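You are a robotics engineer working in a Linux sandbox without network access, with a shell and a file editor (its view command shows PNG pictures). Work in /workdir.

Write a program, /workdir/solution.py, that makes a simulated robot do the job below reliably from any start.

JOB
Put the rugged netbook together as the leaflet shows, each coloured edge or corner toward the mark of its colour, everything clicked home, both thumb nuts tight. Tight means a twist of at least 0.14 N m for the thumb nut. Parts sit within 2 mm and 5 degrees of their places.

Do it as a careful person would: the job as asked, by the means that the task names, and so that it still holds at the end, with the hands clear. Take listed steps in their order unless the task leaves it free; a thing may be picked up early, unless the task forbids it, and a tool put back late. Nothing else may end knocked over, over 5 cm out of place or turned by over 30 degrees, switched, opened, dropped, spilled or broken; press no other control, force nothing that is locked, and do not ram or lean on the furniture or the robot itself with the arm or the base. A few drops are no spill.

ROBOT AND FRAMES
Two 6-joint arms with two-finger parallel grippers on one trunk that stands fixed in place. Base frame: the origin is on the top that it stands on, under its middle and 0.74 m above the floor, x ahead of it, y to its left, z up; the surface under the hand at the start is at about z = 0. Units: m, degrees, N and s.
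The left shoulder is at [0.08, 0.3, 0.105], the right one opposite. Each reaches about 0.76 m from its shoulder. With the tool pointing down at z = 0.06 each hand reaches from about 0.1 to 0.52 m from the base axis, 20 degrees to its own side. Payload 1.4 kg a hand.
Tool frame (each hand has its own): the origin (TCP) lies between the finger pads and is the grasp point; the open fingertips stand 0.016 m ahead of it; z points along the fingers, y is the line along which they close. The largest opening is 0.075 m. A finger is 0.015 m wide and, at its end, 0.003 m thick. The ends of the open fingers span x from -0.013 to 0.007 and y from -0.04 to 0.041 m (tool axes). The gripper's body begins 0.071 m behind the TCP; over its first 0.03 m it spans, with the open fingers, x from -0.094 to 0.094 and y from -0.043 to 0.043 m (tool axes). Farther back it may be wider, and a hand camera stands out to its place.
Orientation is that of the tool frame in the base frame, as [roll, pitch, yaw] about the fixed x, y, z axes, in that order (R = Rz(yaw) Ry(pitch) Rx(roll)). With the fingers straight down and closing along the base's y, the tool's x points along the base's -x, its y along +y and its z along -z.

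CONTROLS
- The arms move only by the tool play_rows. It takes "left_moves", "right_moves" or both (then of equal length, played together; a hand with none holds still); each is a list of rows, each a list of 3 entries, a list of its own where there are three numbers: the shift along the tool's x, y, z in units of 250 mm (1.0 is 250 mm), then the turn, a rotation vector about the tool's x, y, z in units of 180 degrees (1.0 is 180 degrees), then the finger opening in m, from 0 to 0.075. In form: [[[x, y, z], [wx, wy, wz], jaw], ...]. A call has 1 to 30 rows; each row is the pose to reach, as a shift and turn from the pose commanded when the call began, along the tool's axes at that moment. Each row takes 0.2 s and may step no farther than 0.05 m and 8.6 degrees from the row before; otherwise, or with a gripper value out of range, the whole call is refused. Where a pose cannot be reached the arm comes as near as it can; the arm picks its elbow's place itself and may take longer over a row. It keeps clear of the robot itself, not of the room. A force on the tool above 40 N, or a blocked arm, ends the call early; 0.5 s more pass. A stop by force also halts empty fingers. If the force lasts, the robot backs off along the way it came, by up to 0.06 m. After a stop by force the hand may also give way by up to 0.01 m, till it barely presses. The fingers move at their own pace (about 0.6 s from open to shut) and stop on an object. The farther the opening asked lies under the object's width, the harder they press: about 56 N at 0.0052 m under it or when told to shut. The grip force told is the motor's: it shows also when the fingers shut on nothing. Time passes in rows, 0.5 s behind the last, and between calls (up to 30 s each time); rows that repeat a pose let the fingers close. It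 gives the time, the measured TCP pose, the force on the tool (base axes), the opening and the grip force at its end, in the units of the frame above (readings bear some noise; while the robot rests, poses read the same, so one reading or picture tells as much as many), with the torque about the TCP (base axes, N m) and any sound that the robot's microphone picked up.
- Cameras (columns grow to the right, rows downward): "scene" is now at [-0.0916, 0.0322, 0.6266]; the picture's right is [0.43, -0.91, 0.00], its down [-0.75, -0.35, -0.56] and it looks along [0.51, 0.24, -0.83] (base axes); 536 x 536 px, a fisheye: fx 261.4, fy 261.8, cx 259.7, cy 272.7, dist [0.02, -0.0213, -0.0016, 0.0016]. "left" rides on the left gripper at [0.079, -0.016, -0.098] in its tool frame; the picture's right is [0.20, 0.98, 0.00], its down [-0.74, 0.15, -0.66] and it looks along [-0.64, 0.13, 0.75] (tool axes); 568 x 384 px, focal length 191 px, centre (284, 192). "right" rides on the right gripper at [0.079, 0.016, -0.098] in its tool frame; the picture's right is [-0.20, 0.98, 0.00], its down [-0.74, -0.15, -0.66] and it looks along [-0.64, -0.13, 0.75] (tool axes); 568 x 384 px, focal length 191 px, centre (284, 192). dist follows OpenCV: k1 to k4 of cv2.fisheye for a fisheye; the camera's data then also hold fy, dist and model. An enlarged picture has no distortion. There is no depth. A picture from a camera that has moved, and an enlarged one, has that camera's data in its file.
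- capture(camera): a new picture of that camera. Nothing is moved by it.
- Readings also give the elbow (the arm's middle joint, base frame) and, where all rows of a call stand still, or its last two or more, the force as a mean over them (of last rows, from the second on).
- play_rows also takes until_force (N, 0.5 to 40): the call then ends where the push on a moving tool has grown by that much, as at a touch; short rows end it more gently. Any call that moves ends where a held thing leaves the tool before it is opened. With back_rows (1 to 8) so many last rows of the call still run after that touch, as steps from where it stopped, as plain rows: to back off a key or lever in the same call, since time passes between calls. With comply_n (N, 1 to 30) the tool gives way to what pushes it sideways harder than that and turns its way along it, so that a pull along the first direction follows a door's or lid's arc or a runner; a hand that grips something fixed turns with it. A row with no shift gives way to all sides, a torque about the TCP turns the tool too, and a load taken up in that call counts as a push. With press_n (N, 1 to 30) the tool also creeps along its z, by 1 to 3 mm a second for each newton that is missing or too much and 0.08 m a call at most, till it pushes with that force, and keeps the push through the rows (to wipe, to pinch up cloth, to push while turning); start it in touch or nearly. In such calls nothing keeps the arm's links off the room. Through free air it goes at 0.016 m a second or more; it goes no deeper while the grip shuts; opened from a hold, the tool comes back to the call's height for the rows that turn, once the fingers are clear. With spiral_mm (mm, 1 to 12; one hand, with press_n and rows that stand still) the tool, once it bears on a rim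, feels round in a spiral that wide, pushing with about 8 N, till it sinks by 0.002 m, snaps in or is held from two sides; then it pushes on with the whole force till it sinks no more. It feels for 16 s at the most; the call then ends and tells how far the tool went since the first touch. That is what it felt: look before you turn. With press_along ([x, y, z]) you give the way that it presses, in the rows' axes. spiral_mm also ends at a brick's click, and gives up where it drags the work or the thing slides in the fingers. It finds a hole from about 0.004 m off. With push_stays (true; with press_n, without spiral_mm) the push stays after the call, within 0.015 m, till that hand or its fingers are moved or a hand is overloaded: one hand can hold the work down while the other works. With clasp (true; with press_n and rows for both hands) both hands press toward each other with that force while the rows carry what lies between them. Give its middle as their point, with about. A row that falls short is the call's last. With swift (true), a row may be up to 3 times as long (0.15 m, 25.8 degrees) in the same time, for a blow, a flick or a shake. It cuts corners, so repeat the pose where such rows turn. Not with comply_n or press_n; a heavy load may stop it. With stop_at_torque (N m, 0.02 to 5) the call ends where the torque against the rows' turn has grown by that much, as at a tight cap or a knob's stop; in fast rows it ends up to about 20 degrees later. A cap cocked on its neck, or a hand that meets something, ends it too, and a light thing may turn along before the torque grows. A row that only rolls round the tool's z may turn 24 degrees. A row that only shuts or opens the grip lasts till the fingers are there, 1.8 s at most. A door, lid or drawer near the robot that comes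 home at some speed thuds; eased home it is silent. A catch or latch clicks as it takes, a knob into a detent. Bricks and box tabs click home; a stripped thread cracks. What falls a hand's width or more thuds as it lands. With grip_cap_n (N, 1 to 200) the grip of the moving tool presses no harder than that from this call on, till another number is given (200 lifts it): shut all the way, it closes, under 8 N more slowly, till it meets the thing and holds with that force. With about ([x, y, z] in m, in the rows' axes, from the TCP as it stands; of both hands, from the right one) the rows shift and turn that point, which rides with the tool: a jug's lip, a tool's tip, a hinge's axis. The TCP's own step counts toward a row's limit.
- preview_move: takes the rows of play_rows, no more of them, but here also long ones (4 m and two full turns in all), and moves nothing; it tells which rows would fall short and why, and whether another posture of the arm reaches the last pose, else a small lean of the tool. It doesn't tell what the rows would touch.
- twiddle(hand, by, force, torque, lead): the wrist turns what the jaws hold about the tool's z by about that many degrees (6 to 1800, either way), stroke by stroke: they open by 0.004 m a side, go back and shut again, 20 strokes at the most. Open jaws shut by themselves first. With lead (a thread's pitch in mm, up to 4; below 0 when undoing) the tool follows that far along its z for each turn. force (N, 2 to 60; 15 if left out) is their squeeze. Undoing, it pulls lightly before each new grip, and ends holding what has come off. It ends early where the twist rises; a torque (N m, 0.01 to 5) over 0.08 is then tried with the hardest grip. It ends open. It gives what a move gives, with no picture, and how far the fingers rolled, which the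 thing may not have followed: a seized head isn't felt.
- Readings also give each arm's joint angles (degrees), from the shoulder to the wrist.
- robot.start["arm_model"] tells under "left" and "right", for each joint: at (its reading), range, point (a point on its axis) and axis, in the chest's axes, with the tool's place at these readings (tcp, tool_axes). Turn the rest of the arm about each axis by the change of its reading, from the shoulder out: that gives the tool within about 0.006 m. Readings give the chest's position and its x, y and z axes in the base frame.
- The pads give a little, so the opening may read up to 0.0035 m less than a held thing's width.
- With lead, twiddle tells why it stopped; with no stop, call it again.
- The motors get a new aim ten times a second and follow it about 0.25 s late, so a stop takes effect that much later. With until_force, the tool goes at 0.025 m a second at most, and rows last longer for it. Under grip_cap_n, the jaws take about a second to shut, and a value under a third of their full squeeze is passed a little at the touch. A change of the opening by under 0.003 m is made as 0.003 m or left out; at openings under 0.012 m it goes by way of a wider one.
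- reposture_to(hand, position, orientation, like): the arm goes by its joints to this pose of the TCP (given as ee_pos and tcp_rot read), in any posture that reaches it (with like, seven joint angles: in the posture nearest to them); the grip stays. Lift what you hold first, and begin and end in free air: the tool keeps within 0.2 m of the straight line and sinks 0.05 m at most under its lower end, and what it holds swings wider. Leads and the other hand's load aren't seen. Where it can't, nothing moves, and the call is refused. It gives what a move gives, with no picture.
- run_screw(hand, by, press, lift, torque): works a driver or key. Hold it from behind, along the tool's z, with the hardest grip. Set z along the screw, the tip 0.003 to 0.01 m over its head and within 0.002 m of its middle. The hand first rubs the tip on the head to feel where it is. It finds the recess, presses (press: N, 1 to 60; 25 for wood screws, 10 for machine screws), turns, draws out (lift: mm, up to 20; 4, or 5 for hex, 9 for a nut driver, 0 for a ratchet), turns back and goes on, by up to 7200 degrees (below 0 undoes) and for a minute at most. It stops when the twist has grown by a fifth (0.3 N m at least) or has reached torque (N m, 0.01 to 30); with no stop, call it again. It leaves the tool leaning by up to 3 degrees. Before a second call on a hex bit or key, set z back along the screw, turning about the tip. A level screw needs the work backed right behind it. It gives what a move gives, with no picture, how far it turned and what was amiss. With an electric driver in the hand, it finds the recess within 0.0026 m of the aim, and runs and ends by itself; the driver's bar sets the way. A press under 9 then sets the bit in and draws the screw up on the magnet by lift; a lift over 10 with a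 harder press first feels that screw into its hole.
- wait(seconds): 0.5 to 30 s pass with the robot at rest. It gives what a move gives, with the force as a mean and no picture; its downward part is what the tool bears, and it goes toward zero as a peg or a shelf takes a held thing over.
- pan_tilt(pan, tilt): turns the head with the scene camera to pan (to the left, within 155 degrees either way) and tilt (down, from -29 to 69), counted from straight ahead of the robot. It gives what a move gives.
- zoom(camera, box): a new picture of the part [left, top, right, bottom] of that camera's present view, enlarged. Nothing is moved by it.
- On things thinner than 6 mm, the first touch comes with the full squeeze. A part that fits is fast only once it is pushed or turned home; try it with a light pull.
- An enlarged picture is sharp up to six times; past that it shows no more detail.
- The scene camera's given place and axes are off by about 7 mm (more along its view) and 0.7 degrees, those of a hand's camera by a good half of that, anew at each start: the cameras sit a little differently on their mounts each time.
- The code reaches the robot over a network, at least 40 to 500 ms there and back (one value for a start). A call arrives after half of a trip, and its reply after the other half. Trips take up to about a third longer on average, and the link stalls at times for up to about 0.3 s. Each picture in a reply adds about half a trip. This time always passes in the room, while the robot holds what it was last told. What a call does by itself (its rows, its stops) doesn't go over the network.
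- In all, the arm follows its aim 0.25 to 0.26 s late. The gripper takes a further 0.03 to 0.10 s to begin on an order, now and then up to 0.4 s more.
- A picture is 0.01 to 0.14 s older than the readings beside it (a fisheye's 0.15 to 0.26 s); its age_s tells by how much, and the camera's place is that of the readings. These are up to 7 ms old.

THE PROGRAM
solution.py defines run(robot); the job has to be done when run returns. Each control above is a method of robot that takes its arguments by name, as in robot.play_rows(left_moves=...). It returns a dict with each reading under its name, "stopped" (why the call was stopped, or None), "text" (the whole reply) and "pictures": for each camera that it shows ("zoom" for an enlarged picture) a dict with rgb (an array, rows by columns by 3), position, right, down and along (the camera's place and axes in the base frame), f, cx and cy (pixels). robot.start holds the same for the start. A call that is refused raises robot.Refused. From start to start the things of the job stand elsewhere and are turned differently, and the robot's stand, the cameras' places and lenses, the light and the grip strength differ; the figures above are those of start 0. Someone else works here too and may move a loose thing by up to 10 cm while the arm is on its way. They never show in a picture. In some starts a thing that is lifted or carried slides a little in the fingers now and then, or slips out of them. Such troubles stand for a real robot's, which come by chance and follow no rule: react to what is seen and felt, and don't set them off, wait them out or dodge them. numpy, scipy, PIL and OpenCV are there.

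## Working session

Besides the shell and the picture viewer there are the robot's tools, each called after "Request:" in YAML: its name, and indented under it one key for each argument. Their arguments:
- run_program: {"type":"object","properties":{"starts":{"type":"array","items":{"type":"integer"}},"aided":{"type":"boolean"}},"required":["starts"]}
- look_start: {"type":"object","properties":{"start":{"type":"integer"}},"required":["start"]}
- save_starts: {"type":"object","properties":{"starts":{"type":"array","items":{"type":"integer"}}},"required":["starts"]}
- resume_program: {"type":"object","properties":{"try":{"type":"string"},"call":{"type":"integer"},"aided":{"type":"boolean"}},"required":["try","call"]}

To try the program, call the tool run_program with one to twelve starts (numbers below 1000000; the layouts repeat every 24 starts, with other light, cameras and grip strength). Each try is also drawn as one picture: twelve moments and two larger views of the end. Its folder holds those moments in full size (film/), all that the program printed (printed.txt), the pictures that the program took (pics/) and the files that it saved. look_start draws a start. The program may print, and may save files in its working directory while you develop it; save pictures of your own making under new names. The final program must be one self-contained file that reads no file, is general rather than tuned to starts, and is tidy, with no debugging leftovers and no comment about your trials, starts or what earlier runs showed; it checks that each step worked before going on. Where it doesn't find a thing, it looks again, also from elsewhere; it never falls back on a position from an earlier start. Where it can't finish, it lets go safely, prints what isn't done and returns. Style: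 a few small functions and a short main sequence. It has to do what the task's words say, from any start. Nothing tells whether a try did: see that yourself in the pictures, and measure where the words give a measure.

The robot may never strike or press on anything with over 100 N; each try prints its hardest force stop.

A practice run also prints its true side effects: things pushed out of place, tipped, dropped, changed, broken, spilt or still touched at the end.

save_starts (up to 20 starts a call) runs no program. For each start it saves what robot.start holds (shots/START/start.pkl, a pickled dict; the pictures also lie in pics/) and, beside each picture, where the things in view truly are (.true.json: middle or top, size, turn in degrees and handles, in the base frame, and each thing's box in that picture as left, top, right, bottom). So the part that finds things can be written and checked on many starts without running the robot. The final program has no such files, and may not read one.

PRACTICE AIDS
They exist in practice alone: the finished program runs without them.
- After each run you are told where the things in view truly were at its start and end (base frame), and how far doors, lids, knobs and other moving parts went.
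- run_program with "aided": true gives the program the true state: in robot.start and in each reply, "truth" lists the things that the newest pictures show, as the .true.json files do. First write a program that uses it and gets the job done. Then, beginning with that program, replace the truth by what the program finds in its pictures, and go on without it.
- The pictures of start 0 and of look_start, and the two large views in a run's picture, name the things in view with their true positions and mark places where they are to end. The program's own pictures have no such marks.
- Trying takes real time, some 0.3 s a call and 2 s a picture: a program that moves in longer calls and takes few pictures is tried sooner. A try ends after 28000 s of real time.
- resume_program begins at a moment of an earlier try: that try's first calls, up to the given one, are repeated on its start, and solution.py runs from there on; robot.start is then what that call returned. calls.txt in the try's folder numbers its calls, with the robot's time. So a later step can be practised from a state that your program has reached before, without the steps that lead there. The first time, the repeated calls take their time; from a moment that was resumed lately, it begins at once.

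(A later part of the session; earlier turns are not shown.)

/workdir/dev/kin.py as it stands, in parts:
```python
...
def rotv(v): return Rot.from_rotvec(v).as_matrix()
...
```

View /workdir/tmp/m0.png

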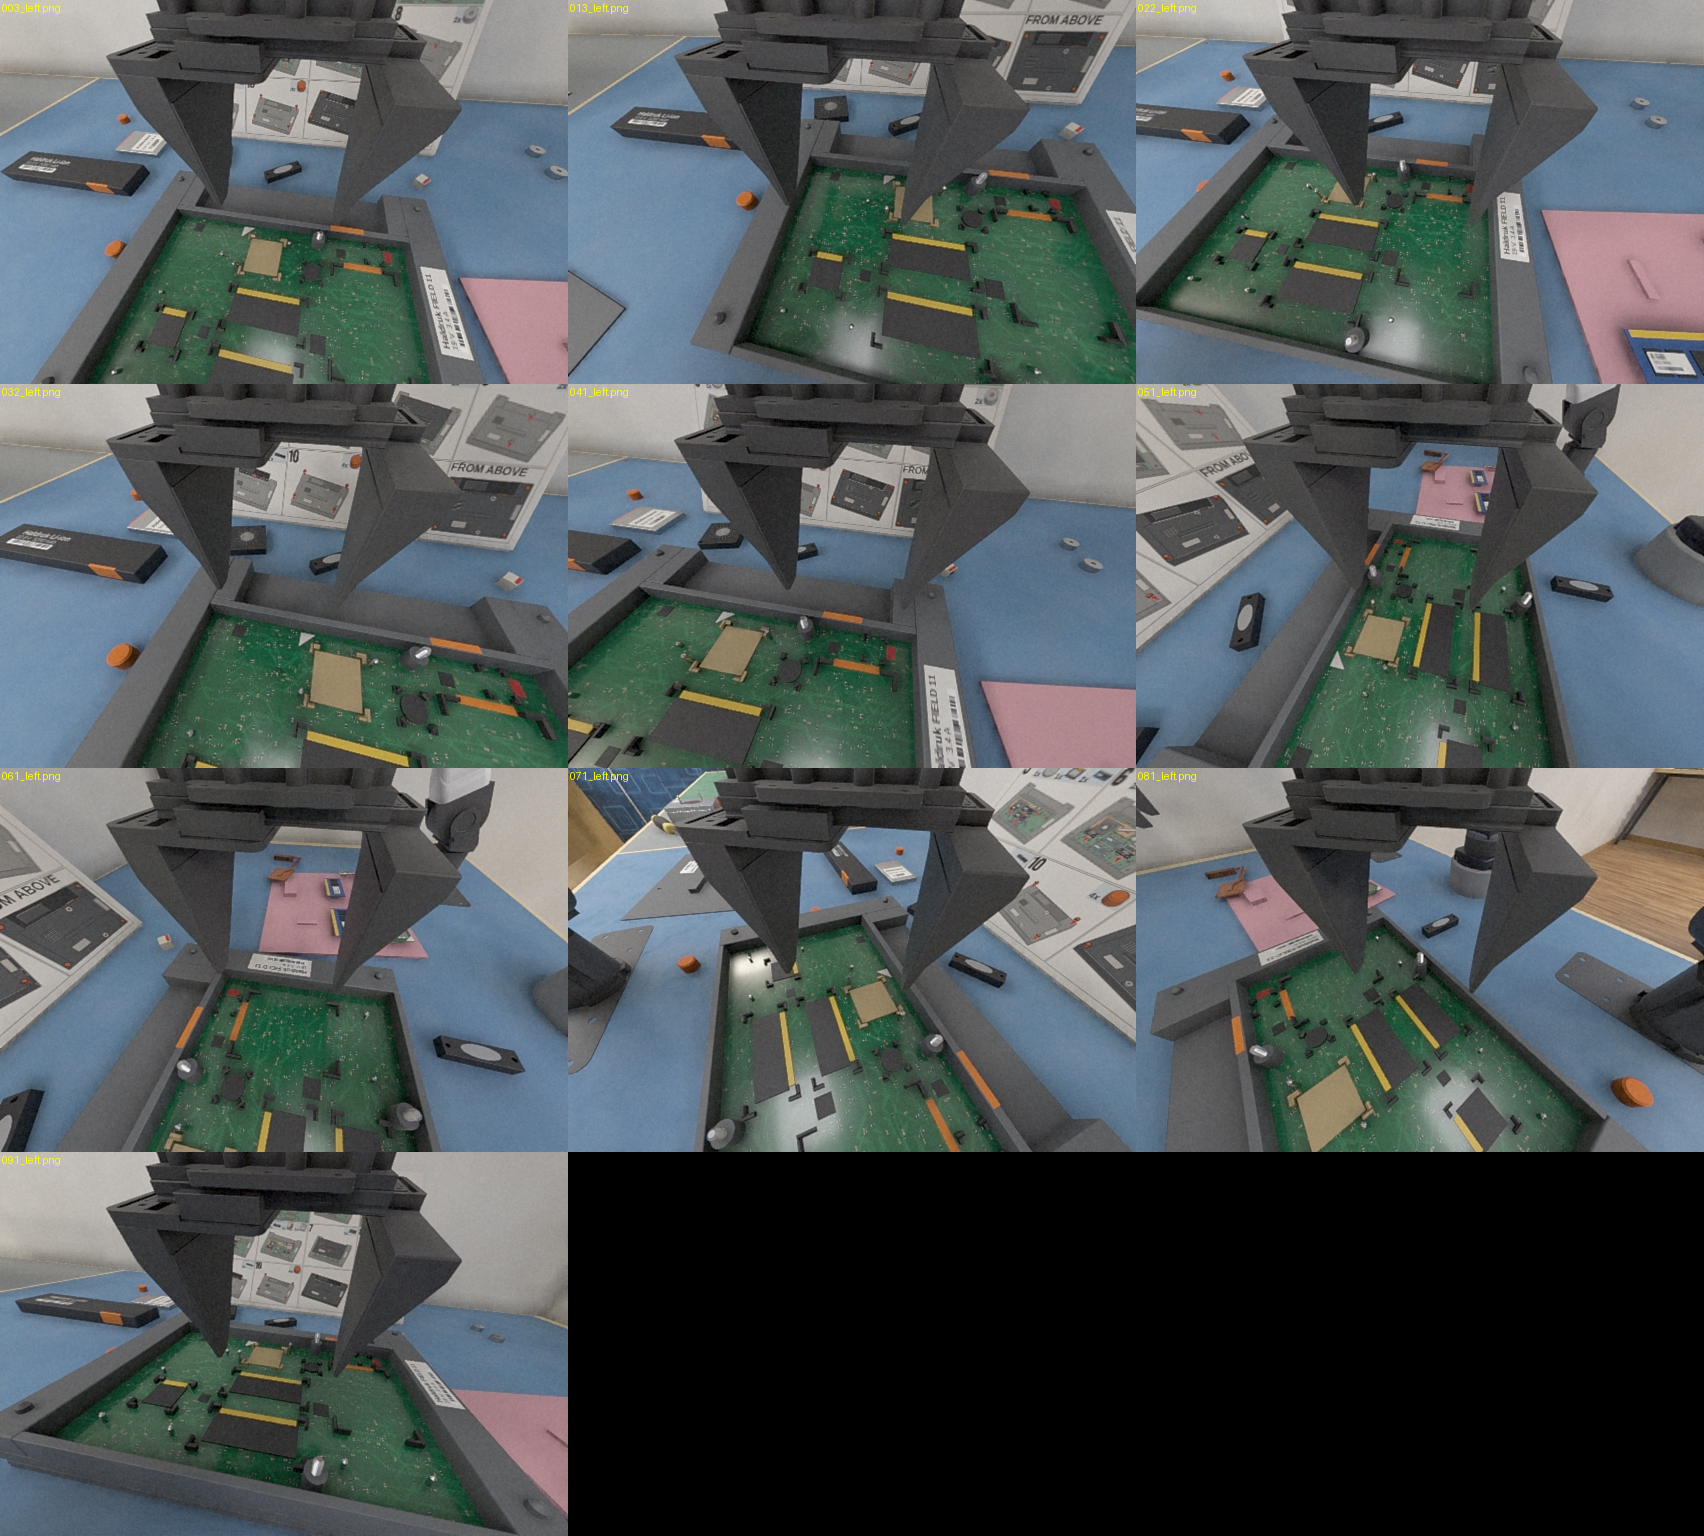

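```bash
cd /workdir; cat > dev/stitch.py <<'EOF'
import glob,json,cv2,numpy as np,pickle,sys
def load(f):
    d=json.load(open(f[:-4]+'.json')); d={k:(np.array(v) if isinstance(v,list) else v) for k,v in d.items()}
    d['rgb']=cv2.imread(f)[:,:,::-1].copy(); return d
def views(run,z=4):
    fs=sorted(glob.glob(f'{run}/pics/*.png')); out=[]
    for f in fs:
        if '/000_' in f: continue
        p=load(f)
        if 'zoom' not in f:
            v=dict(p); v['f']=p['f']*z; v['cx']=p['cx']*z; v['cy']=p['cy']*z; v['name']=f
            v['rgb']=cv2.resize(p['rgb'],None,fx=z,fy=z,interpolation=cv2.INTER_CUBIC); v['valid']=np.zeros(v['rgb'].shape[:2],bool); out.append(v)
        else:
            v=out[-1]; s=v['f']/p['f']
            M=np.array([[s,0,v['cx']-s*p['cx']+(s-1)/2],[0,s,v['cy']-s*p['cy']+(s-1)/2]])
            sz=v['rgb'].shape[1::-1]
            w=cv2.warpAffine(p['rgb'],M,sz,flags=cv2.INTER_CUBIC,borderMode=cv2.BORDER_REPLICATE); m=cv2.warpAffine(np.ones(p['rgb'].shape[:2],np.uint8),M,sz,flags=cv2.INTER_NEAREST)>0
            v['rgb'][m]=w[m]; v['valid']|=m
    return out
def gam(i,g=1.5): return (255*(i/255.)**(1/g)).astype(np.uint8)
EOF
cat runs/006_start0/pics/004_zoom.json runs/006_start0/pics/005_zoom.json; python3 - <<'EOF'
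import sys; sys.path.insert(0,'dev')
from stitch import *
V=views('runs/006_start0')
pickle.dump(V,open('tmp/V006.pkl','wb'))
for i,v in enumerate(V):
    cv2.imwrite(f'tmp/v{i}.png',gam(v['rgb'][:760,284:1988][::-1,::-1,::-1]))
EOF
```

```text
{"position": [0.2727, 0.1331, 0.2264], "right": [-0.1924, 0.9808, 0.0327], "down": [0.7975, 0.1368, 0.5876], "along": [0.5718, 0.1392, -0.8085], "f": 764.0, "cx": 852.0, "cy": 768.0, "age_s": 0.019}{"position": [0.2727, 0.1331, 0.2264], "right": [-0.1924, 0.9808, 0.0327], "down": [0.7975, 0.1368, 0.5876], "along": [0.5718, 0.1392, -0.8085], "f": 764.0, "cx": 284.0, "cy": 768.0, "age_s": 0.019}
```

View /workdir/tmp/v9.png

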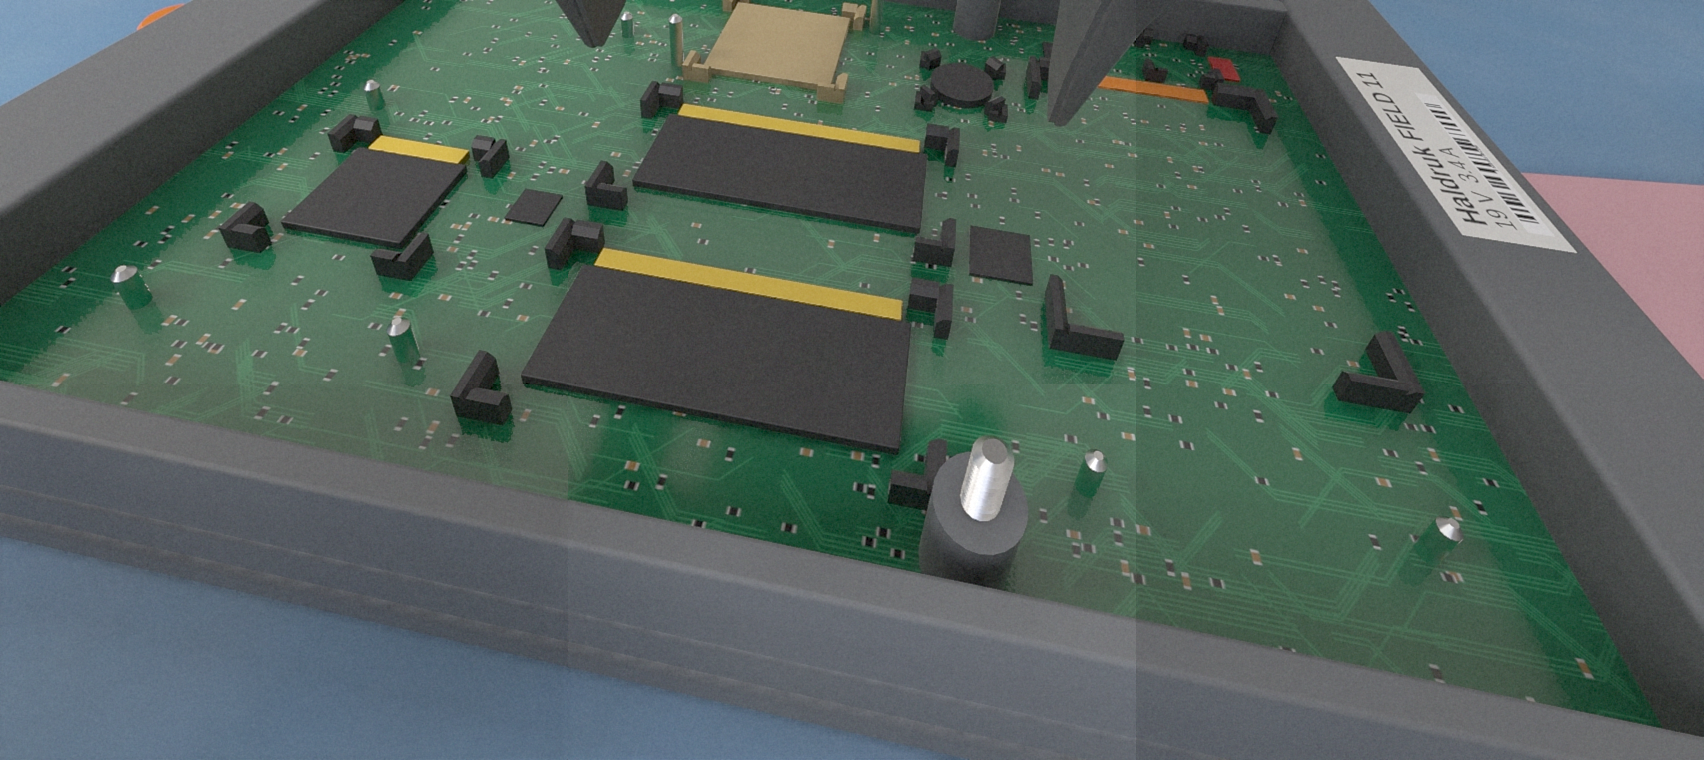

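View /workdir/tmp/v4.png

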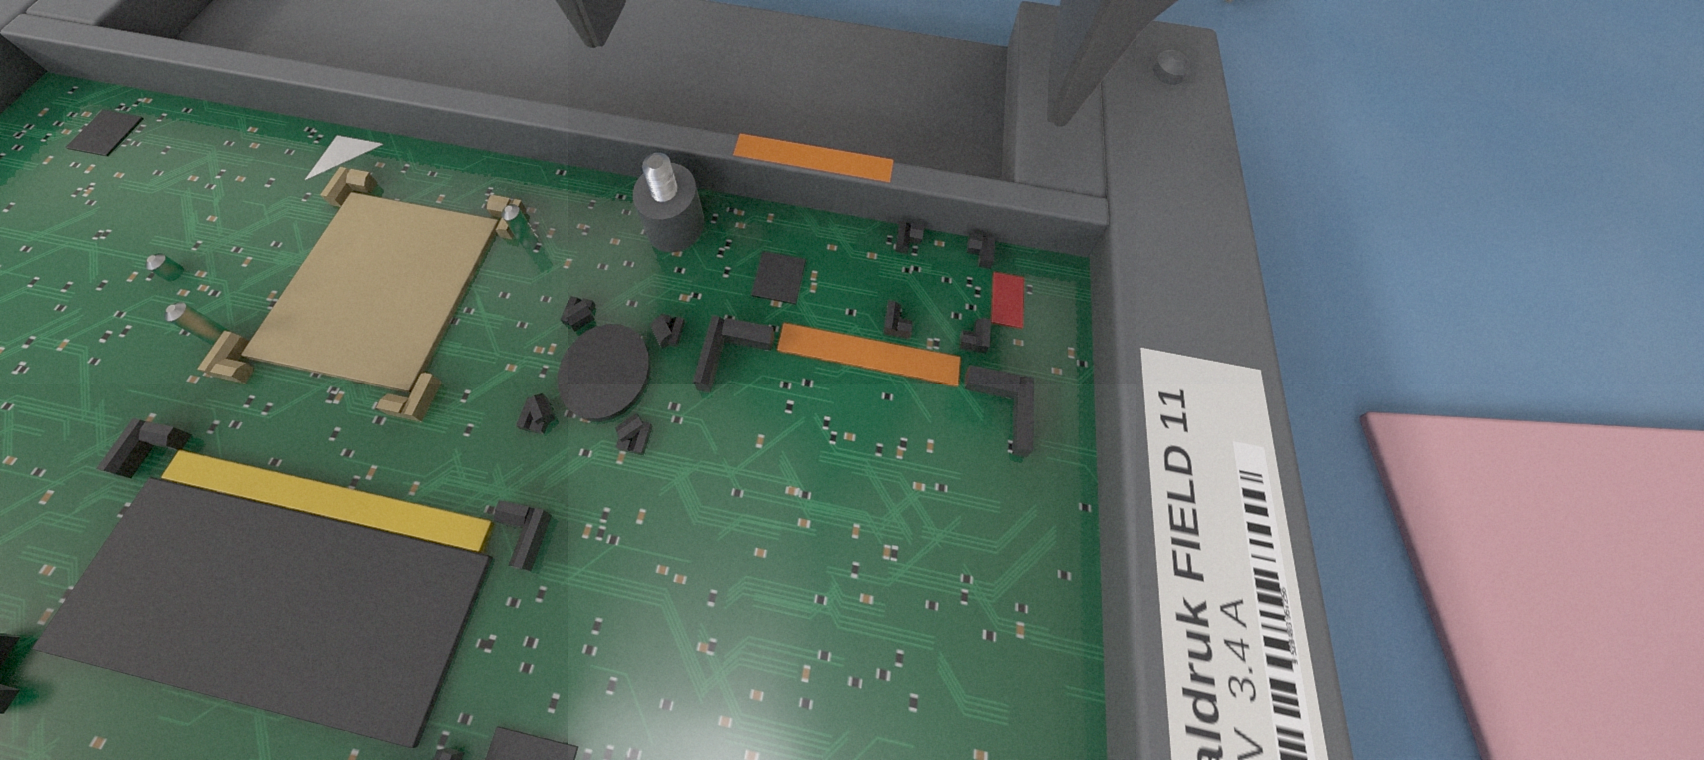

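```bash
cd /workdir; cat > dev/sfm.py <<'EOF'
import sys; sys.path.insert(0,'/workdir/dev')
from stitch import *
from kin import *
from scipy.optimize import least_squares
def cam(v): return Rot.from_matrix(np.array([v['right'],v['down'],v['along']])).as_matrix(), np.array(v['position'])
def ortho(v,R,c,z,x0,x1,y0,y1,res,img=None):
    # image: columns run along -y, rows along -x
    A=np.array([[0,-res,x1-res/2],[-res,0,y1-res/2],[0,0,z]])-np.outer(c,[0,0,1])
    K=np.array([[v['f'],0,v['cx']-.5],[0,v['f'],v['cy']-.5],[0,0,1]]); H=K@R@A
    sz=(int(round((y1-y0)/res)),int(round((x1-x0)/res)))
    return cv2.warpPerspective(v['rgb'] if img is None else img,H,sz,flags=cv2.INTER_LINEAR|cv2.WARP_INVERSE_MAP),H
if __name__=='__main__':
    V=pickle.load(open('tmp/V006.pkl','rb'))
    sift=cv2.SIFT_create(4000,contrastThreshold=0.015); F=[]
    for v in V:
        R,c=cam(v)
        o,H=ortho(v,R,c,0.012,0.17,0.43,-0.03,0.33,0.00025); m,_=ortho(v,R,c,0.012,0.17,0.43,-0.03,0.33,0.00025,v['valid'].astype(np.uint8)*255)
        of=cv2.GaussianBlur(o.astype(np.float32),(0,0),10); m[(of[...,1]<of[...,0]*1.15)|(of[...,1]<of[...,2]*1.05)]=0
        k,d=sift.detectAndCompute(cv2.cvtColor(o,cv2.COLOR_RGB2GRAY),m)
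        P=np.array([x.pt for x in k]); U=cv2.perspectiveTransform(P[None],H)[0]+.5
        F.append((P,U,d)); print(len(k))
    M=[]
    for i in range(len(V)):
        for j in range(i):
            ms=[a for a,b in cv2.BFMatcher().knnMatch(F[i][2],F[j][2],k=2) if a.distance<0.85*b.distance]
            a=np.array([m.queryIdx for m in ms]); b=np.array([m.trainIdx for m in ms])
            ok=np.linalg.norm(F[i][0][a]-F[j][0][b],axis=1)<150; a=a[ok];b=b[ok]
            if len(a)<15: continue
            H,inl=cv2.findHomography(F[i][0][a],F[j][0][b],cv2.RANSAC,2.0)
            inl=inl.ravel()>0
            if inl.sum()>20: M.append((i,j,F[i][1][a[inl]],F[j][1][b[inl]])); print(i,j,inl.sum(),end=' | ')
    def cams(x): return [(cam(v)[0]@rotv(x[6*i:6*i+3]).T,cam(v)[1]+x[6*i+3:6*i+6]) for i,v in enumerate(V)]
    def back(v,R,c,U,x):
        u=(U-[v['cx']+x[-3]*1000,v['cy']+x[-2]*1000])/(v['f']*(1+x[-1]))
        d=np.c_[u,np.ones(len(U))]@R; return (c+d*((0.012-c[2])/d[:,2])[:,None])[:,:2]
    for free in (1e5,1e-3):
        def res(x):
            C=cams(x); r=[((back(V[i],*C[i],a,x)-back(V[j],*C[j],b,x))/1e-4).ravel() for i,j,a,b in M]
            d=x[:-3].reshape(-1,6); cs=np.array([c[1] for c in C]); 
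            return np.concatenate(r+[d[:,:3].ravel()/0.05,d[:,3:].ravel()/0.005,[(d[:,5].mean())*1e6],x[-3:]*free])
        s=least_squares(res,np.zeros(6*len(V)+3),loss='soft_l1',x_scale=0.01)
        print('\nrms',np.sqrt(np.mean(s.fun**2)),'f,c',s.x[-3:],s.cost)
        print(np.round(s.x[:-3].reshape(-1,6)*np.r_[57.3,57.3,57.3,1e3,1e3,1e3],1))
        if free>1: pickle.dump(cams(s.x),open('tmp/C006.pkl','wb'))
EOF
time python3 dev/sfm.py
```

```text
2544
2195
2421
1273
1361
1837
1480
1455
2120
2948
1 0 312 | 2 0 302 | 2 1 269 | 3 0 226 | 3 1 169 | 3 2 82 | 4 0 231 | 4 1 137 | 4 2 93 | 4 3 180 | 5 0 174 | 5 1 155 | 5 2 117 | 5 3 199 | 5 4 122 | 6 0 202 | 6 1 142 | 6 2 173 | 6 3 78 | 6 4 118 | 6 5 59 | 7 0 211 | 7 1 138 | 7 2 148 | 7 3 145 | 7 4 149 | 7 5 152 | 7 6 88 | 8 0 181 | 8 1 186 | 8 2 151 | 8 3 180 | 8 4 112 | 8 5 229 | 8 6 166 | 8 7 103 | 9 0 190 | 9 1 199 | 9 2 237 | 9 3 74 | 9 4 57 | 9 5 124 | 9 6 138 | 9 7 106 | 9 8 116 | 
rms 0.8869516457734004 f,c [-2.76416324e-06 -2.25152961e-06  2.35249663e-06] 3380.1090160808244
[[ -0.3  -1.4  -0.9   2.9  -1.5   3.3]
 [ -0.3  -1.4  -0.8  -2.6   7.3  -1.6]
 [ -0.6  -1.5  -0.8  -2.6  -9.5  -1.2]
 [ -0.3  -1.   -0.6   6.1   7.5  -0.9]
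 [ -0.5  -1.2  -0.9   5.7 -10.   -0.3]
 [ -0.4  -0.6  -0.5  -1.    9.2   0. ]
 [ -0.5  -0.6  -0.7  -0.8  -2.9   0.5]
 [ -0.1  -1.3  -0.9   3.8  -2.4   1.1]
 [ -0.3  -0.6  -0.5  -2.7  10.6   1.8]
 [ -0.2  -0.9  -1.   -9.4  -2.4  -2.7]]

rms 0.8857567915516489 f,c [-0.00010682  0.00071443  0.00136873] 3370.8766206222663
[[-0.3 -1.4 -0.9  2.8 -1.6  3.3]
 [-0.3 -1.5 -0.8 -2.6  7.1 -1.6]
 [-0.6 -1.6 -0.8 -2.6 -9.4 -1.2]
 [-0.3 -1.  -0.5  6.   7.4 -0.9]
 [-0.4 -1.2 -0.9  5.6 -9.9 -0.3]
 [-0.4 -0.6 -0.5 -1.   9.3  0. ]
 [-0.6 -0.6 -0.7 -0.7 -2.7  0.5]
 [-0.  -1.3 -0.9  3.8 -2.5  1.1]
 [-0.4 -0.6 -0.5 -2.6 10.7  1.8]
 [-0.2 -0.9 -1.  -9.4 -2.4 -2.7]]
real	0m59.494s
user	1m26.397s
sys	0m1.060s
```

```bash
cd /workdir; python3 - <<'EOF'
import sys; sys.path.insert(0,'dev')
from sfm import *
V=pickle.load(open('tmp/V006.pkl','rb')); C=pickle.load(open('tmp/C006.pkl','rb'))
A=np.array([c[1]-[0,0,0.012] for c in C]); B=np.array([v['position'] for v in V])
a=A-A.mean(0); b=B-B.mean(0)
r,_=Rot.align_vectors(b,a); s=(r.apply(a)*b).sum()/(a*a).sum()
print(s,r.as_rotvec(degrees=True),B.mean(0)-s*A.mean(0)); print(np.round((s*r.apply(a)-b)*1000,1))
t=B.mean(0)-s*A.mean(0)
C2=[(R,s*(c-[0,0,0.012])+[t[0],t[1],0]) for R,c in C]
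pickle.dump(C2,open('tmp/C006b.pkl','wb'))
O=[]
for v,(R,c) in zip(V,C2):
    o,_=ortho(v,R,c,0,0.17,0.45,-0.03,0.33,0.00022); m,_=ortho(v,R,c,0,0.17,0.45,-0.03,0.33,0.00022,v['valid'].astype(np.uint8))
    o=o.astype(np.float32); o[m==0]=np.nan; O.append(o)
o=np.nan_to_num(np.nanmedian(O,axis=0)).astype(np.uint8)
cv2.imwrite('tmp/m0.png',gam(o)[:,:,::-1])
EOF
```

```text
0.9003900123292944 [-0.25293942  0.05486614 -1.39033657] [0.02663331 0.01426344 0.02945568]
[[ 1.8 -0.4 -0.9]
 [ 1.5  1.5 -2.2]
 [-1.  -1.2 -1.5]
 [ 4.1  0.5 -0.5]
 [ 1.  -2.6  0.3]
 [-1.7 -0.7 -0.1]
 [-3.4 -2.7  0.4]
 [ 0.3  2.5  1.3]
 [-4.2  1.9  1.3]
 [ 1.6  1.3  1.7]]<stdin>:15: RuntimeWarning: All-NaN slice encountered
```

View /workdir/tmp/m0.png

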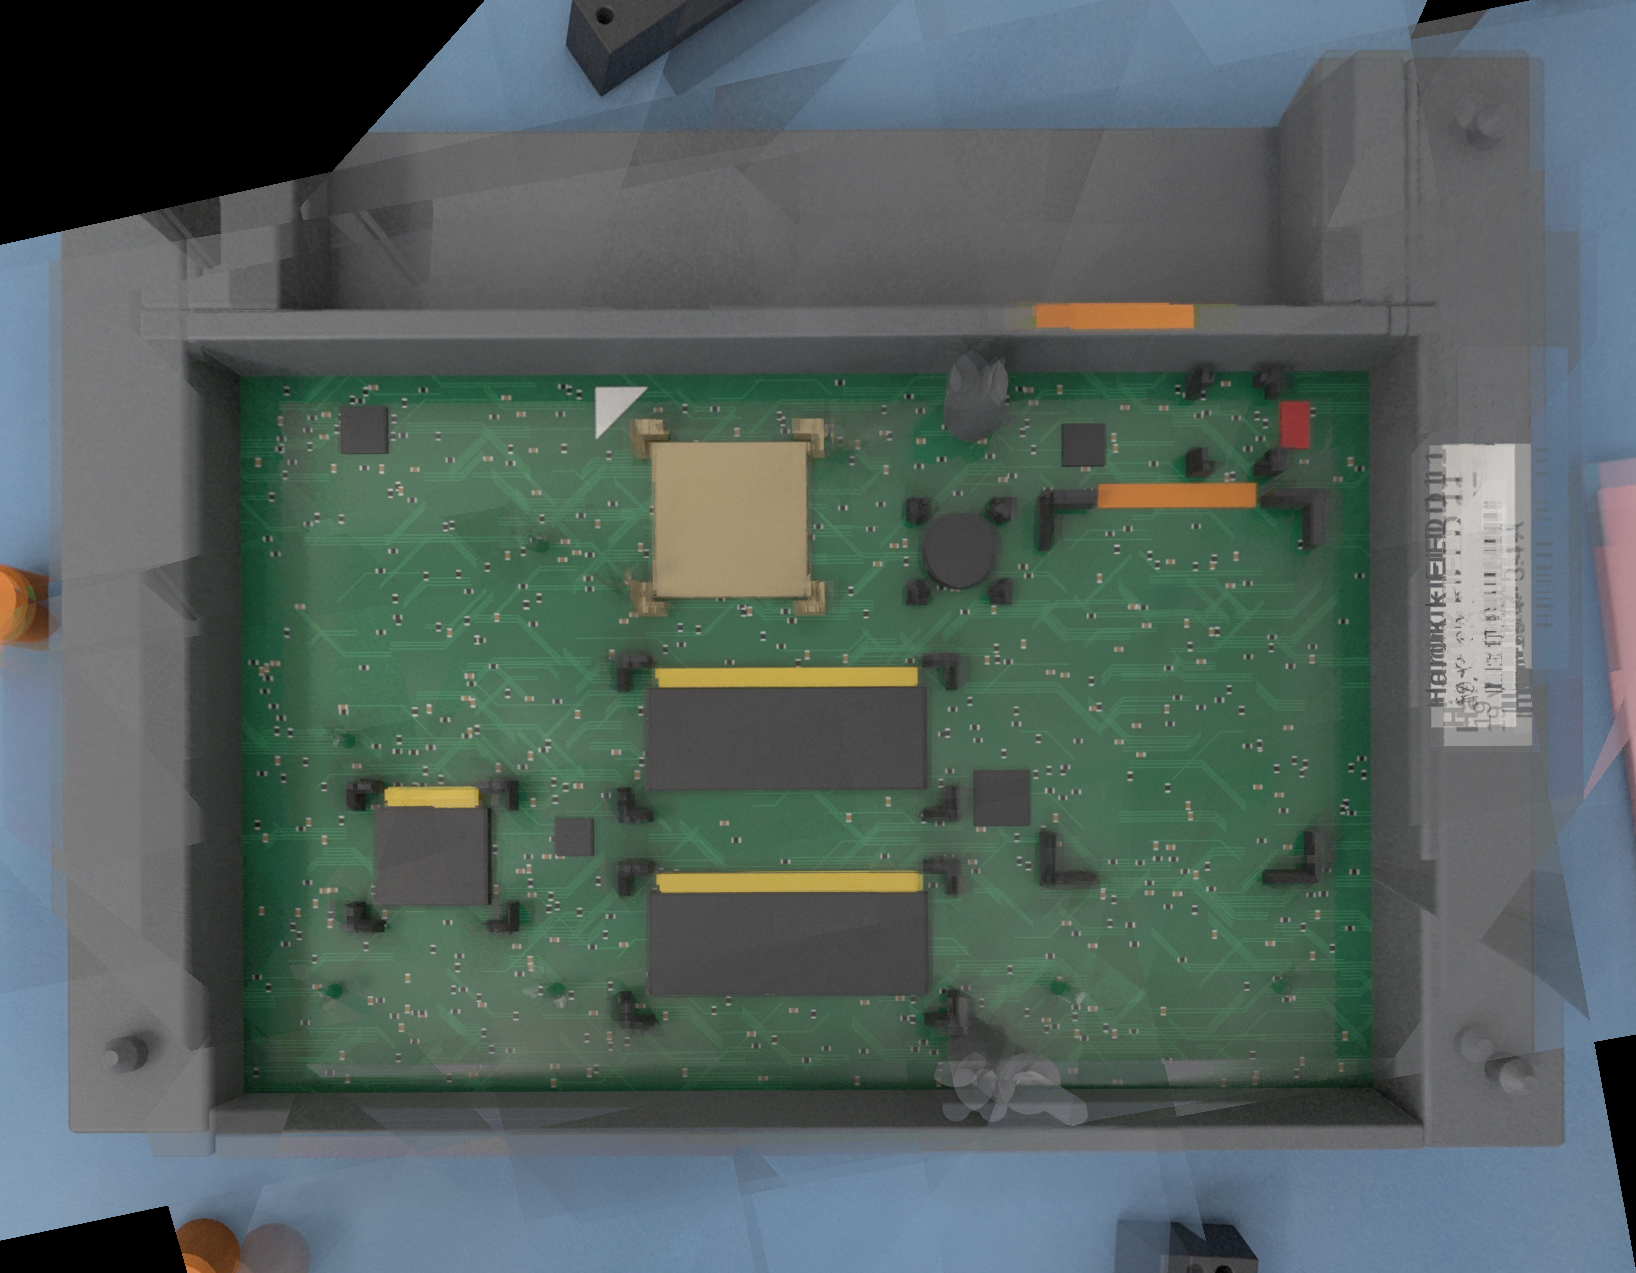

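```bash
cd /workdir; cat > dev/vis.py <<'EOF'
import cv2
import numpy as np
from scipy.spatial.transform import Rotation

MM = 0.001
UP = np.array([0.0, 0.0, 1.0])


# ---------------------------------------------------------------- poses (4 x 4 matrices)

def turn(vector):
    return cv2.Rodrigues(np.asarray(vector, float))[0]


def turn_of(matrix):
    return Rotation.from_matrix(matrix[:3, :3]).as_rotvec()


def pose(place=(0, 0, 0), rotation=np.eye(3)):
    result = np.eye(4)
    result[:3, :3], result[:3, 3] = rotation, place
    return result


def flat(x=0.0, y=0.0, z=0.0, yaw=0.0):
    return pose((x, y, z), turn(UP * np.radians(yaw)))


def inv(p):
    return pose(-p[:3, :3].T @ p[:3, 3], p[:3, :3].T)


def apply(p, points):
    return np.asarray(points) @ p[:3, :3].T + p[:3, 3]


def nudge(p, step):
    """The pose moved by a shift and a turn along its own axes."""
    return p @ pose(step[:3], turn(step[3:]))


def between(a, b):
    """The step that nudges pose a to pose b."""
    d = inv(a) @ b
    return np.r_[d[:3, 3], turn_of(d)]


def yaw_of(p):
    return np.degrees(np.arctan2(p[1, 0], p[0, 0]))


def unit(v):
    return v / (np.linalg.norm(v, axis=-1, keepdims=True) + 1e-12)


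def spread(mm, degrees):
    """Standard deviations of a pose along and about its own axes."""
    return np.r_[np.broadcast_to(mm, 3) * MM, np.radians(np.broadcast_to(degrees, 3))]


# ---------------------------------------------------------------- shapes made of upright prisms (given in mm)

def prism(corners, low, high, colour, traced=True):
    return np.array(corners, float) * MM, low * MM, high * MM, np.array(colour, float), traced


def box(x, y, width, depth, low, high, colour, traced=True, yaw=0.0):
    corners = np.array([[-1, -1], [1, -1], [1, 1], [-1, 1]]) * [width / 2, depth / 2]
    return prism(corners @ flat(yaw=yaw)[:2, :2].T + [x, y], low, high, colour, traced)


def disc(x, y, width, low, high, colour, traced=True, depth=None):
    angles = np.arange(20) * np.pi / 10
    radii = np.array([width, depth or width]) / 2 * 1.008
    return prism(np.c_[np.cos(angles), np.sin(angles)] * radii + [x, y], low, high, colour, traced)


class Shape:
    """Convex prisms, kept as bounding planes and as points along their edges."""

    def __init__(self, prisms, spacing=1.5 * MM):
        self.prisms = prisms
        planes, colours, edges, self.first = [], [], [], []
        for index, (corners, low, high, colour, traced) in enumerate(prisms):
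            start = np.c_[corners, np.zeros(len(corners))]
            along = np.roll(start, -1, 0) - start
            out = np.cross(unit(along), UP)
            self.first.append(len(planes))
            planes += [[0, 0, 1, high], [0, 0, -1, -low], *np.c_[out, (out * start).sum(1)]]
            colours += [colour] + [0.6 * colour] * (len(start) + 1)
            for i in range(len(start) if traced else 0):
                lines = [(start[i] + UP * high, along[i], UP, out[i], 0)]
                if high - low > 0.6 * MM:
                    lines += [(start[i] + UP * low, along[i], -UP, out[i], 0),
                              (start[i] + UP * low, UP * (high - low), out[i - 1], out[i], len(start) > 8)]
                for origin, run, one, other, smooth in lines:
                    count = max(1, int(np.linalg.norm(run) / spacing))
                    for share in (np.arange(count) + 1) / (count + 1):
                        edges.append([*(origin + share * run), *unit(run), *one, *other, smooth, index])
        self.planes, self.colours = np.array(planes, np.float32), np.array(colours)
        self.owner = np.searchsorted(self.first, np.arange(len(planes)), 'right') - 1
        self.edges = np.array(edges).reshape(-1, 14)
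        self.corners = np.array([[*c, z] for p in prisms for c in p[0] for z in p[1:3]])

    def cast(self, eye, rays):
        """How far each ray runs to the shape, and the colour that it meets."""
        facing = rays.astype(np.float32) @ self.planes[:, :3].T
        facing[facing == 0] = 1e-9
        reach = (self.planes[:, 3] - self.planes[:, :3] @ eye.astype(np.float32)) / facing
        entries = np.where(facing < 0, reach, -np.inf)
        enter = np.maximum.reduceat(entries, self.first, axis=1)
        leave = np.minimum.reduceat(np.where(facing > 0, reach, np.inf), self.first, axis=1)
        enter[(enter > leave) | (enter < 0)] = np.inf
        nearest = enter.argmin(1)
        face = np.where(self.owner == nearest[:, None], entries, -np.inf).argmax(1)
        return enter.min(1), self.colours[face]


# ---------------------------------------------------------------- fitting a shape to pictures

class View:
    """One picture without distortion. Points are given in the camera's frame."""

    def __init__(self, picture):
        self.f, self.centre = picture['f'], np.array([picture['cx'], picture['cy']]) - 0.5
        self.rgb = cv2.GaussianBlur(picture['rgb'].astype(np.float32), (0, 0), 0.6)
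        self.size = np.array(self.rgb.shape[1::-1])
        axes = np.array([picture['right'], picture['down'], picture['along']]).T
        self.told = pose(picture['position'], Rotation.from_matrix(axes).as_matrix())

    def pixels(self, points):
        return self.f * points[..., :2] / np.maximum(points[..., 2:], 1e-3) + self.centre

    def rays(self, pixels):
        return np.c_[(pixels - self.centre) / self.f, np.ones(len(pixels))]

    def holds(self, pixels, margin=2):
        return ((pixels > margin) & (pixels < self.size - 1 - margin)).all(-1)

    def colours(self, pixels):
        grid = pixels.reshape(len(pixels), -1, 2).astype(np.float32)
        found = cv2.remap(self.rgb, grid, None, cv2.INTER_LINEAR, borderMode=cv2.BORDER_REPLICATE)
        return found.reshape(*pixels.shape[:-1], 3)


def trace(scene, rays, backdrop):
    """Depth and colour along camera rays; scene lists (shape, pose in the camera's frame)."""
    depth, colour = np.full(len(rays), np.inf), np.tile(np.array(backdrop, float), (len(rays), 1))
    for shape, place in scene:
        reach, met = shape.cast(inv(place)[:3, 3], rays @ place[:3, :3])
        nearer = reach < depth
        depth[nearer], colour[nearer] = reach[nearer], met[nearer]
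    return depth, colour


def expected_edges(view, shape, place, others, backdrop, most=700):
    """The edge points that the view should show: their indices, normals and changes of colour."""
    edges = shape.edges
    sight = inv(place)[:3, 3] - edges[:, :3]
    one, other = (sight * edges[:, 6:9]).sum(1) > 0, (sight * edges[:, 9:12]).sum(1) > 0
    points = apply(place, edges[:, :3])
    pixels = view.pixels(points)
    index = np.flatnonzero(np.where(edges[:, 12] > 0, one != other, one | other) & view.holds(pixels, 4))
    index = np.random.default_rng(0).permutation(index)[:3 * most]
    points, pixels = points[index], pixels[index]
    ahead = view.pixels(points + 1e-4 * edges[index, 3:6] @ place[:3, :3].T)
    normals = unit(ahead - pixels)[:, ::-1] * [1, -1]
    rays = view.rays(np.r_[pixels, pixels + 1.2 * normals, pixels - 1.2 * normals])
    depth, colour = trace([(shape, place), *others], rays, backdrop)
    depth, colour = depth.reshape(3, -1), colour.reshape(3, -1, 3)
    change = colour[1] - colour[2]
    known = ~np.isnan(change[:, 0])
    shown = (depth[0] > points[:, 2] - 0.4 * MM) & (depth[1:].min(0) > points[:, 2] - 6 * MM)
    keep = np.flatnonzero(shown & (~known | (np.linalg.norm(change, axis=1) > 14)))[:most]
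    return index[keep], normals[keep], change[keep]


def edge_strength(view, pixels, normals, change, reach):
    """How well the picture shows each expected edge, at half-pixel steps along its normal."""
    steps = np.arange(-2 * reach - 2, 2 * reach + 3) / 2
    line = pixels[:, None] + steps[:, None] * normals[:, None]
    side = (normals[:, ::-1] * [1.2, -1.2])[:, None]
    profile = view.colours(line - side) + view.colours(line) + view.colours(line + side)
    slope = (profile[:, 4:] - profile[:, :-4]) / 3
    size = np.linalg.norm(slope, axis=2)
    agree = np.maximum((slope * unit(np.nan_to_num(change))[:, None]).sum(2), 0)
    return steps[2:-2], np.where(np.isnan(change[:, :1]), size, agree ** 2 / (size + 1e-6))


def edge_candidates(view, pixels, normals, change, reach, count=3):
    """Offsets along the normals of the clearest edges, and a weight for each."""
    steps, strength = edge_strength(view, pixels, normals, change, reach)
    before, here, after = strength[:, :-2], strength[:, 1:-1], strength[:, 2:]
    peaks = np.where((here >= before) & (here > after) & (here > 4), here, 0)
    offsets = steps[1:-1] + 0.25 * (before - after) / np.minimum(before - 2 * here + after, -1e-6)
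    best = np.argsort(-peaks, 1)[:, :count]
    peaks, offsets = np.take_along_axis(peaks, best, 1), np.take_along_axis(offsets, best, 1)
    weights = peaks / (peaks + 15) * peaks / (peaks[:, :1] + 1e-6)
    return np.where(peaks > 0, offsets, 0), weights


def edge_slopes(view, place, points, normals):
    """How each edge point moves along its normal, in pixels, when the pose is nudged."""
    seen = apply(place, points)
    slope = np.c_[normals, -(normals * seen[:, :2]).sum(1) / seen[:, 2]] * view.f / seen[:, 2:]
    slope = slope @ place[:3, :3]
    return np.c_[slope, np.cross(points, slope)]


def fit(views, shape, guess, doubt, others=(), backdrop=(np.nan,) * 3, reaches=(4, 2, 1), start=None):
    """Fits the shape's pose in the camera's frame to its edges in the views.

    doubt gives the standard deviations of the guess, reaches how far to look in each round (mm).
    Returns the pose, the share of the expected edges that were found and the pose's covariance.
    """
    place, prior = guess if start is None else start, np.diag(doubt ** -2.0)
    share, information = 0.0, prior
    for reach in reaches:
        found = []
        for view in views:
            index, normals, change = expected_edges(view, shape, place, others, backdrop)
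            if len(index) < 5:
                continue
            points = shape.edges[index, :3]
            seen = apply(place, points)
            span = max(2, int(round(reach * MM * view.f / np.median(seen[:, 2]))))
            offsets, weights = edge_candidates(view, view.pixels(seen), normals, change, span)
            found.append((edge_slopes(view, place, points, normals), offsets, weights, np.full(len(index), span)))
        if not found:
            return place, 0.0, np.diag(doubt ** 2)
        slopes, offsets, weights, spans = map(np.concatenate, zip(*found))
        step, back = np.zeros(6), between(place, guess)
        for width in np.geomspace(0.6, 0.15, 8):
            misses = offsets - (slopes @ step)[:, None]
            scale = np.maximum(width * spans, 0.8)[:, None]
            belief = weights / (1 + (misses / scale) ** 2) ** 2
            pick = belief.argmax(1)[:, None]
            weight = np.take_along_axis(belief, pick, 1)[:, 0] / (4 * scale[:, 0] ** 2)
            information = prior + (slopes.T * weight) @ slopes
            target = np.take_along_axis(offsets, pick, 1)[:, 0]
            step = np.linalg.solve(information, prior @ back + slopes.T @ (weight * target))
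        place = nudge(place, step)
        share = np.mean(((np.abs(misses) < 1.3) & (weights > 0.1)).any(1))
    return place, share, np.linalg.inv(information)
EOF
cat > dev/tools.py <<'EOF'
import sys; sys.path.insert(0,'/workdir/dev')
from vis import *
import pickle, json, glob
from stitch import load, gam
def draw(view,scene,backdrop=(np.nan,)*3,s=2,others=(),rot=True):
    im=cv2.resize(gam(np.clip(view.rgb,0,255)),None,fx=s,fy=s,interpolation=cv2.INTER_CUBIC)[:,:,::-1].copy()
    for k,(sh,pl) in enumerate(scene):
        idx,n,ch=expected_edges(view,sh,pl,[x for j,x in enumerate(scene) if j!=k]+list(others),backdrop,3000)
        px=(view.pixels(apply(pl,sh.edges[idx,:3]))+.5)*s-.5
        for p in px: cv2.circle(im,tuple(int(v) for v in np.round(p*16)),12,[(255,0,255),(0,255,255),(255,255,0)][k%3],-1,cv2.LINE_AA,4)
    return im[::-1,::-1].copy() if rot else im
def fit_params(build,p0,data,reaches=(2,1,.6,.5),backdrop=(np.nan,)*3,sig=3.,free_pose=None,spacing=1.5*MM,quiet=False):
    """build(p)->prisms; data: list of [views, place, others, guess]; joint fit of parameters (mm) and, optionally, poses"""
    names=list(p0); p=dict(p0); n=len(names); N=n+(6*len(data) if free_pose is not None else 0)
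    for reach in reaches:
        sh=Shape(build(p),spacing); dP=[]
        for k in names:
            for eps in (1e-4,-1e-4):
                s2=Shape(build({**p,k:p[k]+eps}),spacing)
                if len(s2.edges)==len(sh.edges): break
            else: raise Exception(k)
            dP.append((s2.edges[:,:3]-sh.edges[:,:3])/eps)
        dP=np.array(dP); J=[];O=[];W=[];S=[]
        for di,(views,place,others,_) in enumerate(data):
            for v in views:
                idx,nr,ch=expected_edges(v,sh,place,others,backdrop,2500)
                if len(idx)<2: continue
                pts=sh.edges[idx,:3]; seen=apply(place,pts); span=max(2,int(round(reach*MM*v.f/np.median(seen[:,2]))))
                o,w=edge_candidates(v,v.pixels(seen),nr,ch,span); sl=edge_slopes(v,place,pts,nr)
                j=np.zeros((len(idx),N)); j[:,:n]=np.einsum('kij,ij->ik',dP[:,idx],sl[:,:3])
                if free_pose is not None: j[:,n+6*di:n+6*di+6]=sl
                J.append(j);O.append(o);W.append(w);S.append(np.full(len(idx),span))
        J,O,W,S=map(np.concatenate,(J,O,W,S))
        sg=np.array([sig.get(k,3.) if isinstance(sig,dict) else sig for k in names])
        prior=np.diag(np.r_[sg**-2.,np.tile(free_pose**-2.,len(data)) if free_pose is not None else []])
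        back=np.r_[[p0[k]-p[k] for k in names],np.concatenate([between(d[1],d[3]) for d in data]) if free_pose is not None else []]
        step=np.zeros(N)
        for width in np.geomspace(.6,.15,8):
            m=O-(J@step)[:,None]; sc=np.maximum(width*S,.8)[:,None]; b=W/(1+(m/sc)**2)**2; pk=b.argmax(1)[:,None]
            w=np.take_along_axis(b,pk,1)[:,0]/(4*sc[:,0]**2); H=prior+(J.T*w)@J
            step=np.linalg.solve(H,prior@back+J.T@(w*np.take_along_axis(O,pk,1)[:,0]))
        for i,k in enumerate(names): p[k]+=step[i]
        if free_pose is not None:
            for di,d in enumerate(data): d[1]=nudge(d[1],step[n+6*di:n+6*di+6])
    sd=np.sqrt(np.diag(np.linalg.inv(H)))
    if not quiet: print(' '.join(f'{k}={p[k]:.2f}'+('' if sd[i]<.15 else f'(±{sd[i]:.1f})') for i,k in enumerate(names)),'| share %.2f n %d'%(np.mean(((np.abs(m)<1.3)&(W>.1)).any(1)),len(W)))
    return p
def groups(run):
    """pictures of a run, grouped by camera pose"""
    out=[]
    for f in sorted(glob.glob(f'{run}/pics/*.png')):
        if '/000_' in f or 'scene' in f: continue
        p=load(f); v=View(p); v.name=f
        if 'zoom' in f and out and np.abs(out[-1][0].told-v.told).max()<2e-3: out[-1].append(v)
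        else: out.append([v])
    return out
EOF
cat > dev/fit_chassis.py <<'EOF'
from tools import *
G=groups('runs/006_start0'); C=pickle.load(open('tmp/C006b.pkl','rb'))
cx,cy=0.45-732.8*.00022,0.33-807.5*.00022
Tc=flat(cx,cy,0,-90+0.29)
data=[[g[1:],inv(pose(c,R.T))@Tc,[],None] for g,(R,c) in zip(G,C)]
def xy(u,v): return apply(inv(Tc),[0.45-(v+.5)*.00022,0.33-(u+.5)*.00022,0])[:2]*1000
GREEN=(25,85,45);DARK=(35,35,37);YEL=(190,160,30);TAN=(160,135,85);OR=(205,95,20);RED=(160,25,30);WH=(200,200,200);GREY=(70,71,75)
board=box(0,0,260,170,-5,0,GREEN,False)
def rect(name,u0,v0,u1,v1,h,col,extra=[]):
    a,b=xy(u0,v1),xy(u1,v0); print(name,end=': ')
    return fit_params(lambda p:[board,box(p['x'],p['y'],p['w'],p['d'],0,p['h'],col)]+extra,dict(x=(a[0]+b[0])/2,y=(a[1]+b[1])/2,w=b[0]-a[0],d=b[1]-a[1],h=h),data,reaches=(1.5,1,.6,.5))
if __name__=='__main__':
    rect('cpu',654,445,806,597,1,TAN)
    for n,v in (('m1',0),('m2',205)):
        a=rect(n+'y',658,669+v,918,688+v,1.3,YEL)
        rect(n,651,680+v,925,789+v,1,DARK,[box(a['x'],a['y'],a['w'],a['d'],0,a['h'],YEL,False)])
    a=rect('wy',388,789,478,806,1.3,YEL); rect('w',378,800,489,904,1,DARK,[box(a['x'],a['y'],a['w'],a['d'],0,a['h'],YEL,False)])
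    rect('or',1098,484,1256,507,.3,OR); rect('red',1280,402,1309,449,.3,RED)
    for r in ((342,407,387,453),(1062,424,1105,466),(556,819,594,855),(974,771,1030,825)): rect('chip',*r,.5,DARK)
    x,y=xy(960,551); fit_params(lambda p:[board,disc(p['x'],p['y'],p['w'],0,p['h'],DARK)],dict(x=x,y=y,w=16,h=1.),data)
    P=[xy(596,438),xy(647,387),xy(596,387)]
    fit_params(lambda p:[board,prism([[p['x0'],p['y0']],[p['x1'],p['y1']],[p['x0'],p['y1']]],0,p['h'],WH)],dict(x0=P[0][0],y0=P[0][1],x1=P[1][0],y1=P[1][1],h=.2),data)
    for n,uv in dict(fan1=(541,545),fan2=(348,740),s1=(335,990),s2=(557,988),s3=(1058,987),s4=(1280,985),stud1=(972,410),stud2=(975,1055),h1=(622,585),h2=(838,452)).items(): print(n,np.round(xy(*uv),1))
    # large ortho pictures at several heights
    import sfm
    V=pickle.load(open('tmp/V006.pkl','rb'))
    pickle.dump([d[1] for d in data],open('tmp/P006.pkl','wb'))
EOF
cd /workdir; time python3 dev/fit_chassis.py
```

```text
cpu: x=-16.56 y=46.47 w=33.51 d=33.52 h=1.94 | share 0.86 n 1104
m1y: x=-4.33 y=12.09 w=57.06 d=4.12 h=1.92 | share 0.89 n 1125
m1: x=-4.33 y=-0.76 w=60.96 d=23.57(±0.2) h=1.93 | share 0.68 n 1235
m2y: x=-4.34 y=-32.74 w=57.02 d=4.10 h=1.99 | share 0.79 n 851
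m2: x=-4.33 y=-45.84 w=61.02 d=23.01(±0.2) h=1.91 | share 0.91 n 585
wy: x=-81.78 y=-14.01 w=20.32(±0.2) d=4.10 h=1.98 | share 0.73 n 293
w: x=-81.71 y=-26.32 w=24.33 d=22.39(±0.3) h=1.93 | share 0.89 n 426
or: x=81.26 y=51.63 w=34.72 d=5.16 h=0.57 | share 0.94 n 648
red: x=107.21 y=66.91 w=6.16 d=10.22 h=0.66 | share 0.92 n 197
chip: x=-96.87 y=66.86 w=10.10(±0.2) d=10.18 h=0.93(±0.2) | share 0.89 n 145
chip: x=60.83 y=62.80 w=9.19 d=9.17 h=0.90 | share 0.88 n 297
chip: x=-51.17 y=-22.68 w=8.15 d=8.28 h=0.86 | share 0.98 n 222
chip: x=42.54 y=-14.58 w=12.25 d=12.28 h=0.81 | share 0.98 n 414
x=33.39 y=39.40 w=16.30 h=2.45 | share 0.79 n 304
x0=-46.15 y0=64.59(±0.2) x1=-34.54(±0.2) y1=76.16 h=0.23 | share 1.00 n 120
fan1 [-58.3  41.5]
fan2 [-101.    -1.2]
s1 [-104.1  -56.2]
s2 [-55.3 -56. ]
s3 [ 54.9 -56.3]
s4 [103.8 -56.1]
stud1 [36.7 70.7]
stud2 [ 36.6 -71.2]
h1 [-40.5  32.6]
h2 [ 7.1 61.6]
real	0m6.564s
user	0m4.826s
sys	0m0.931s
```

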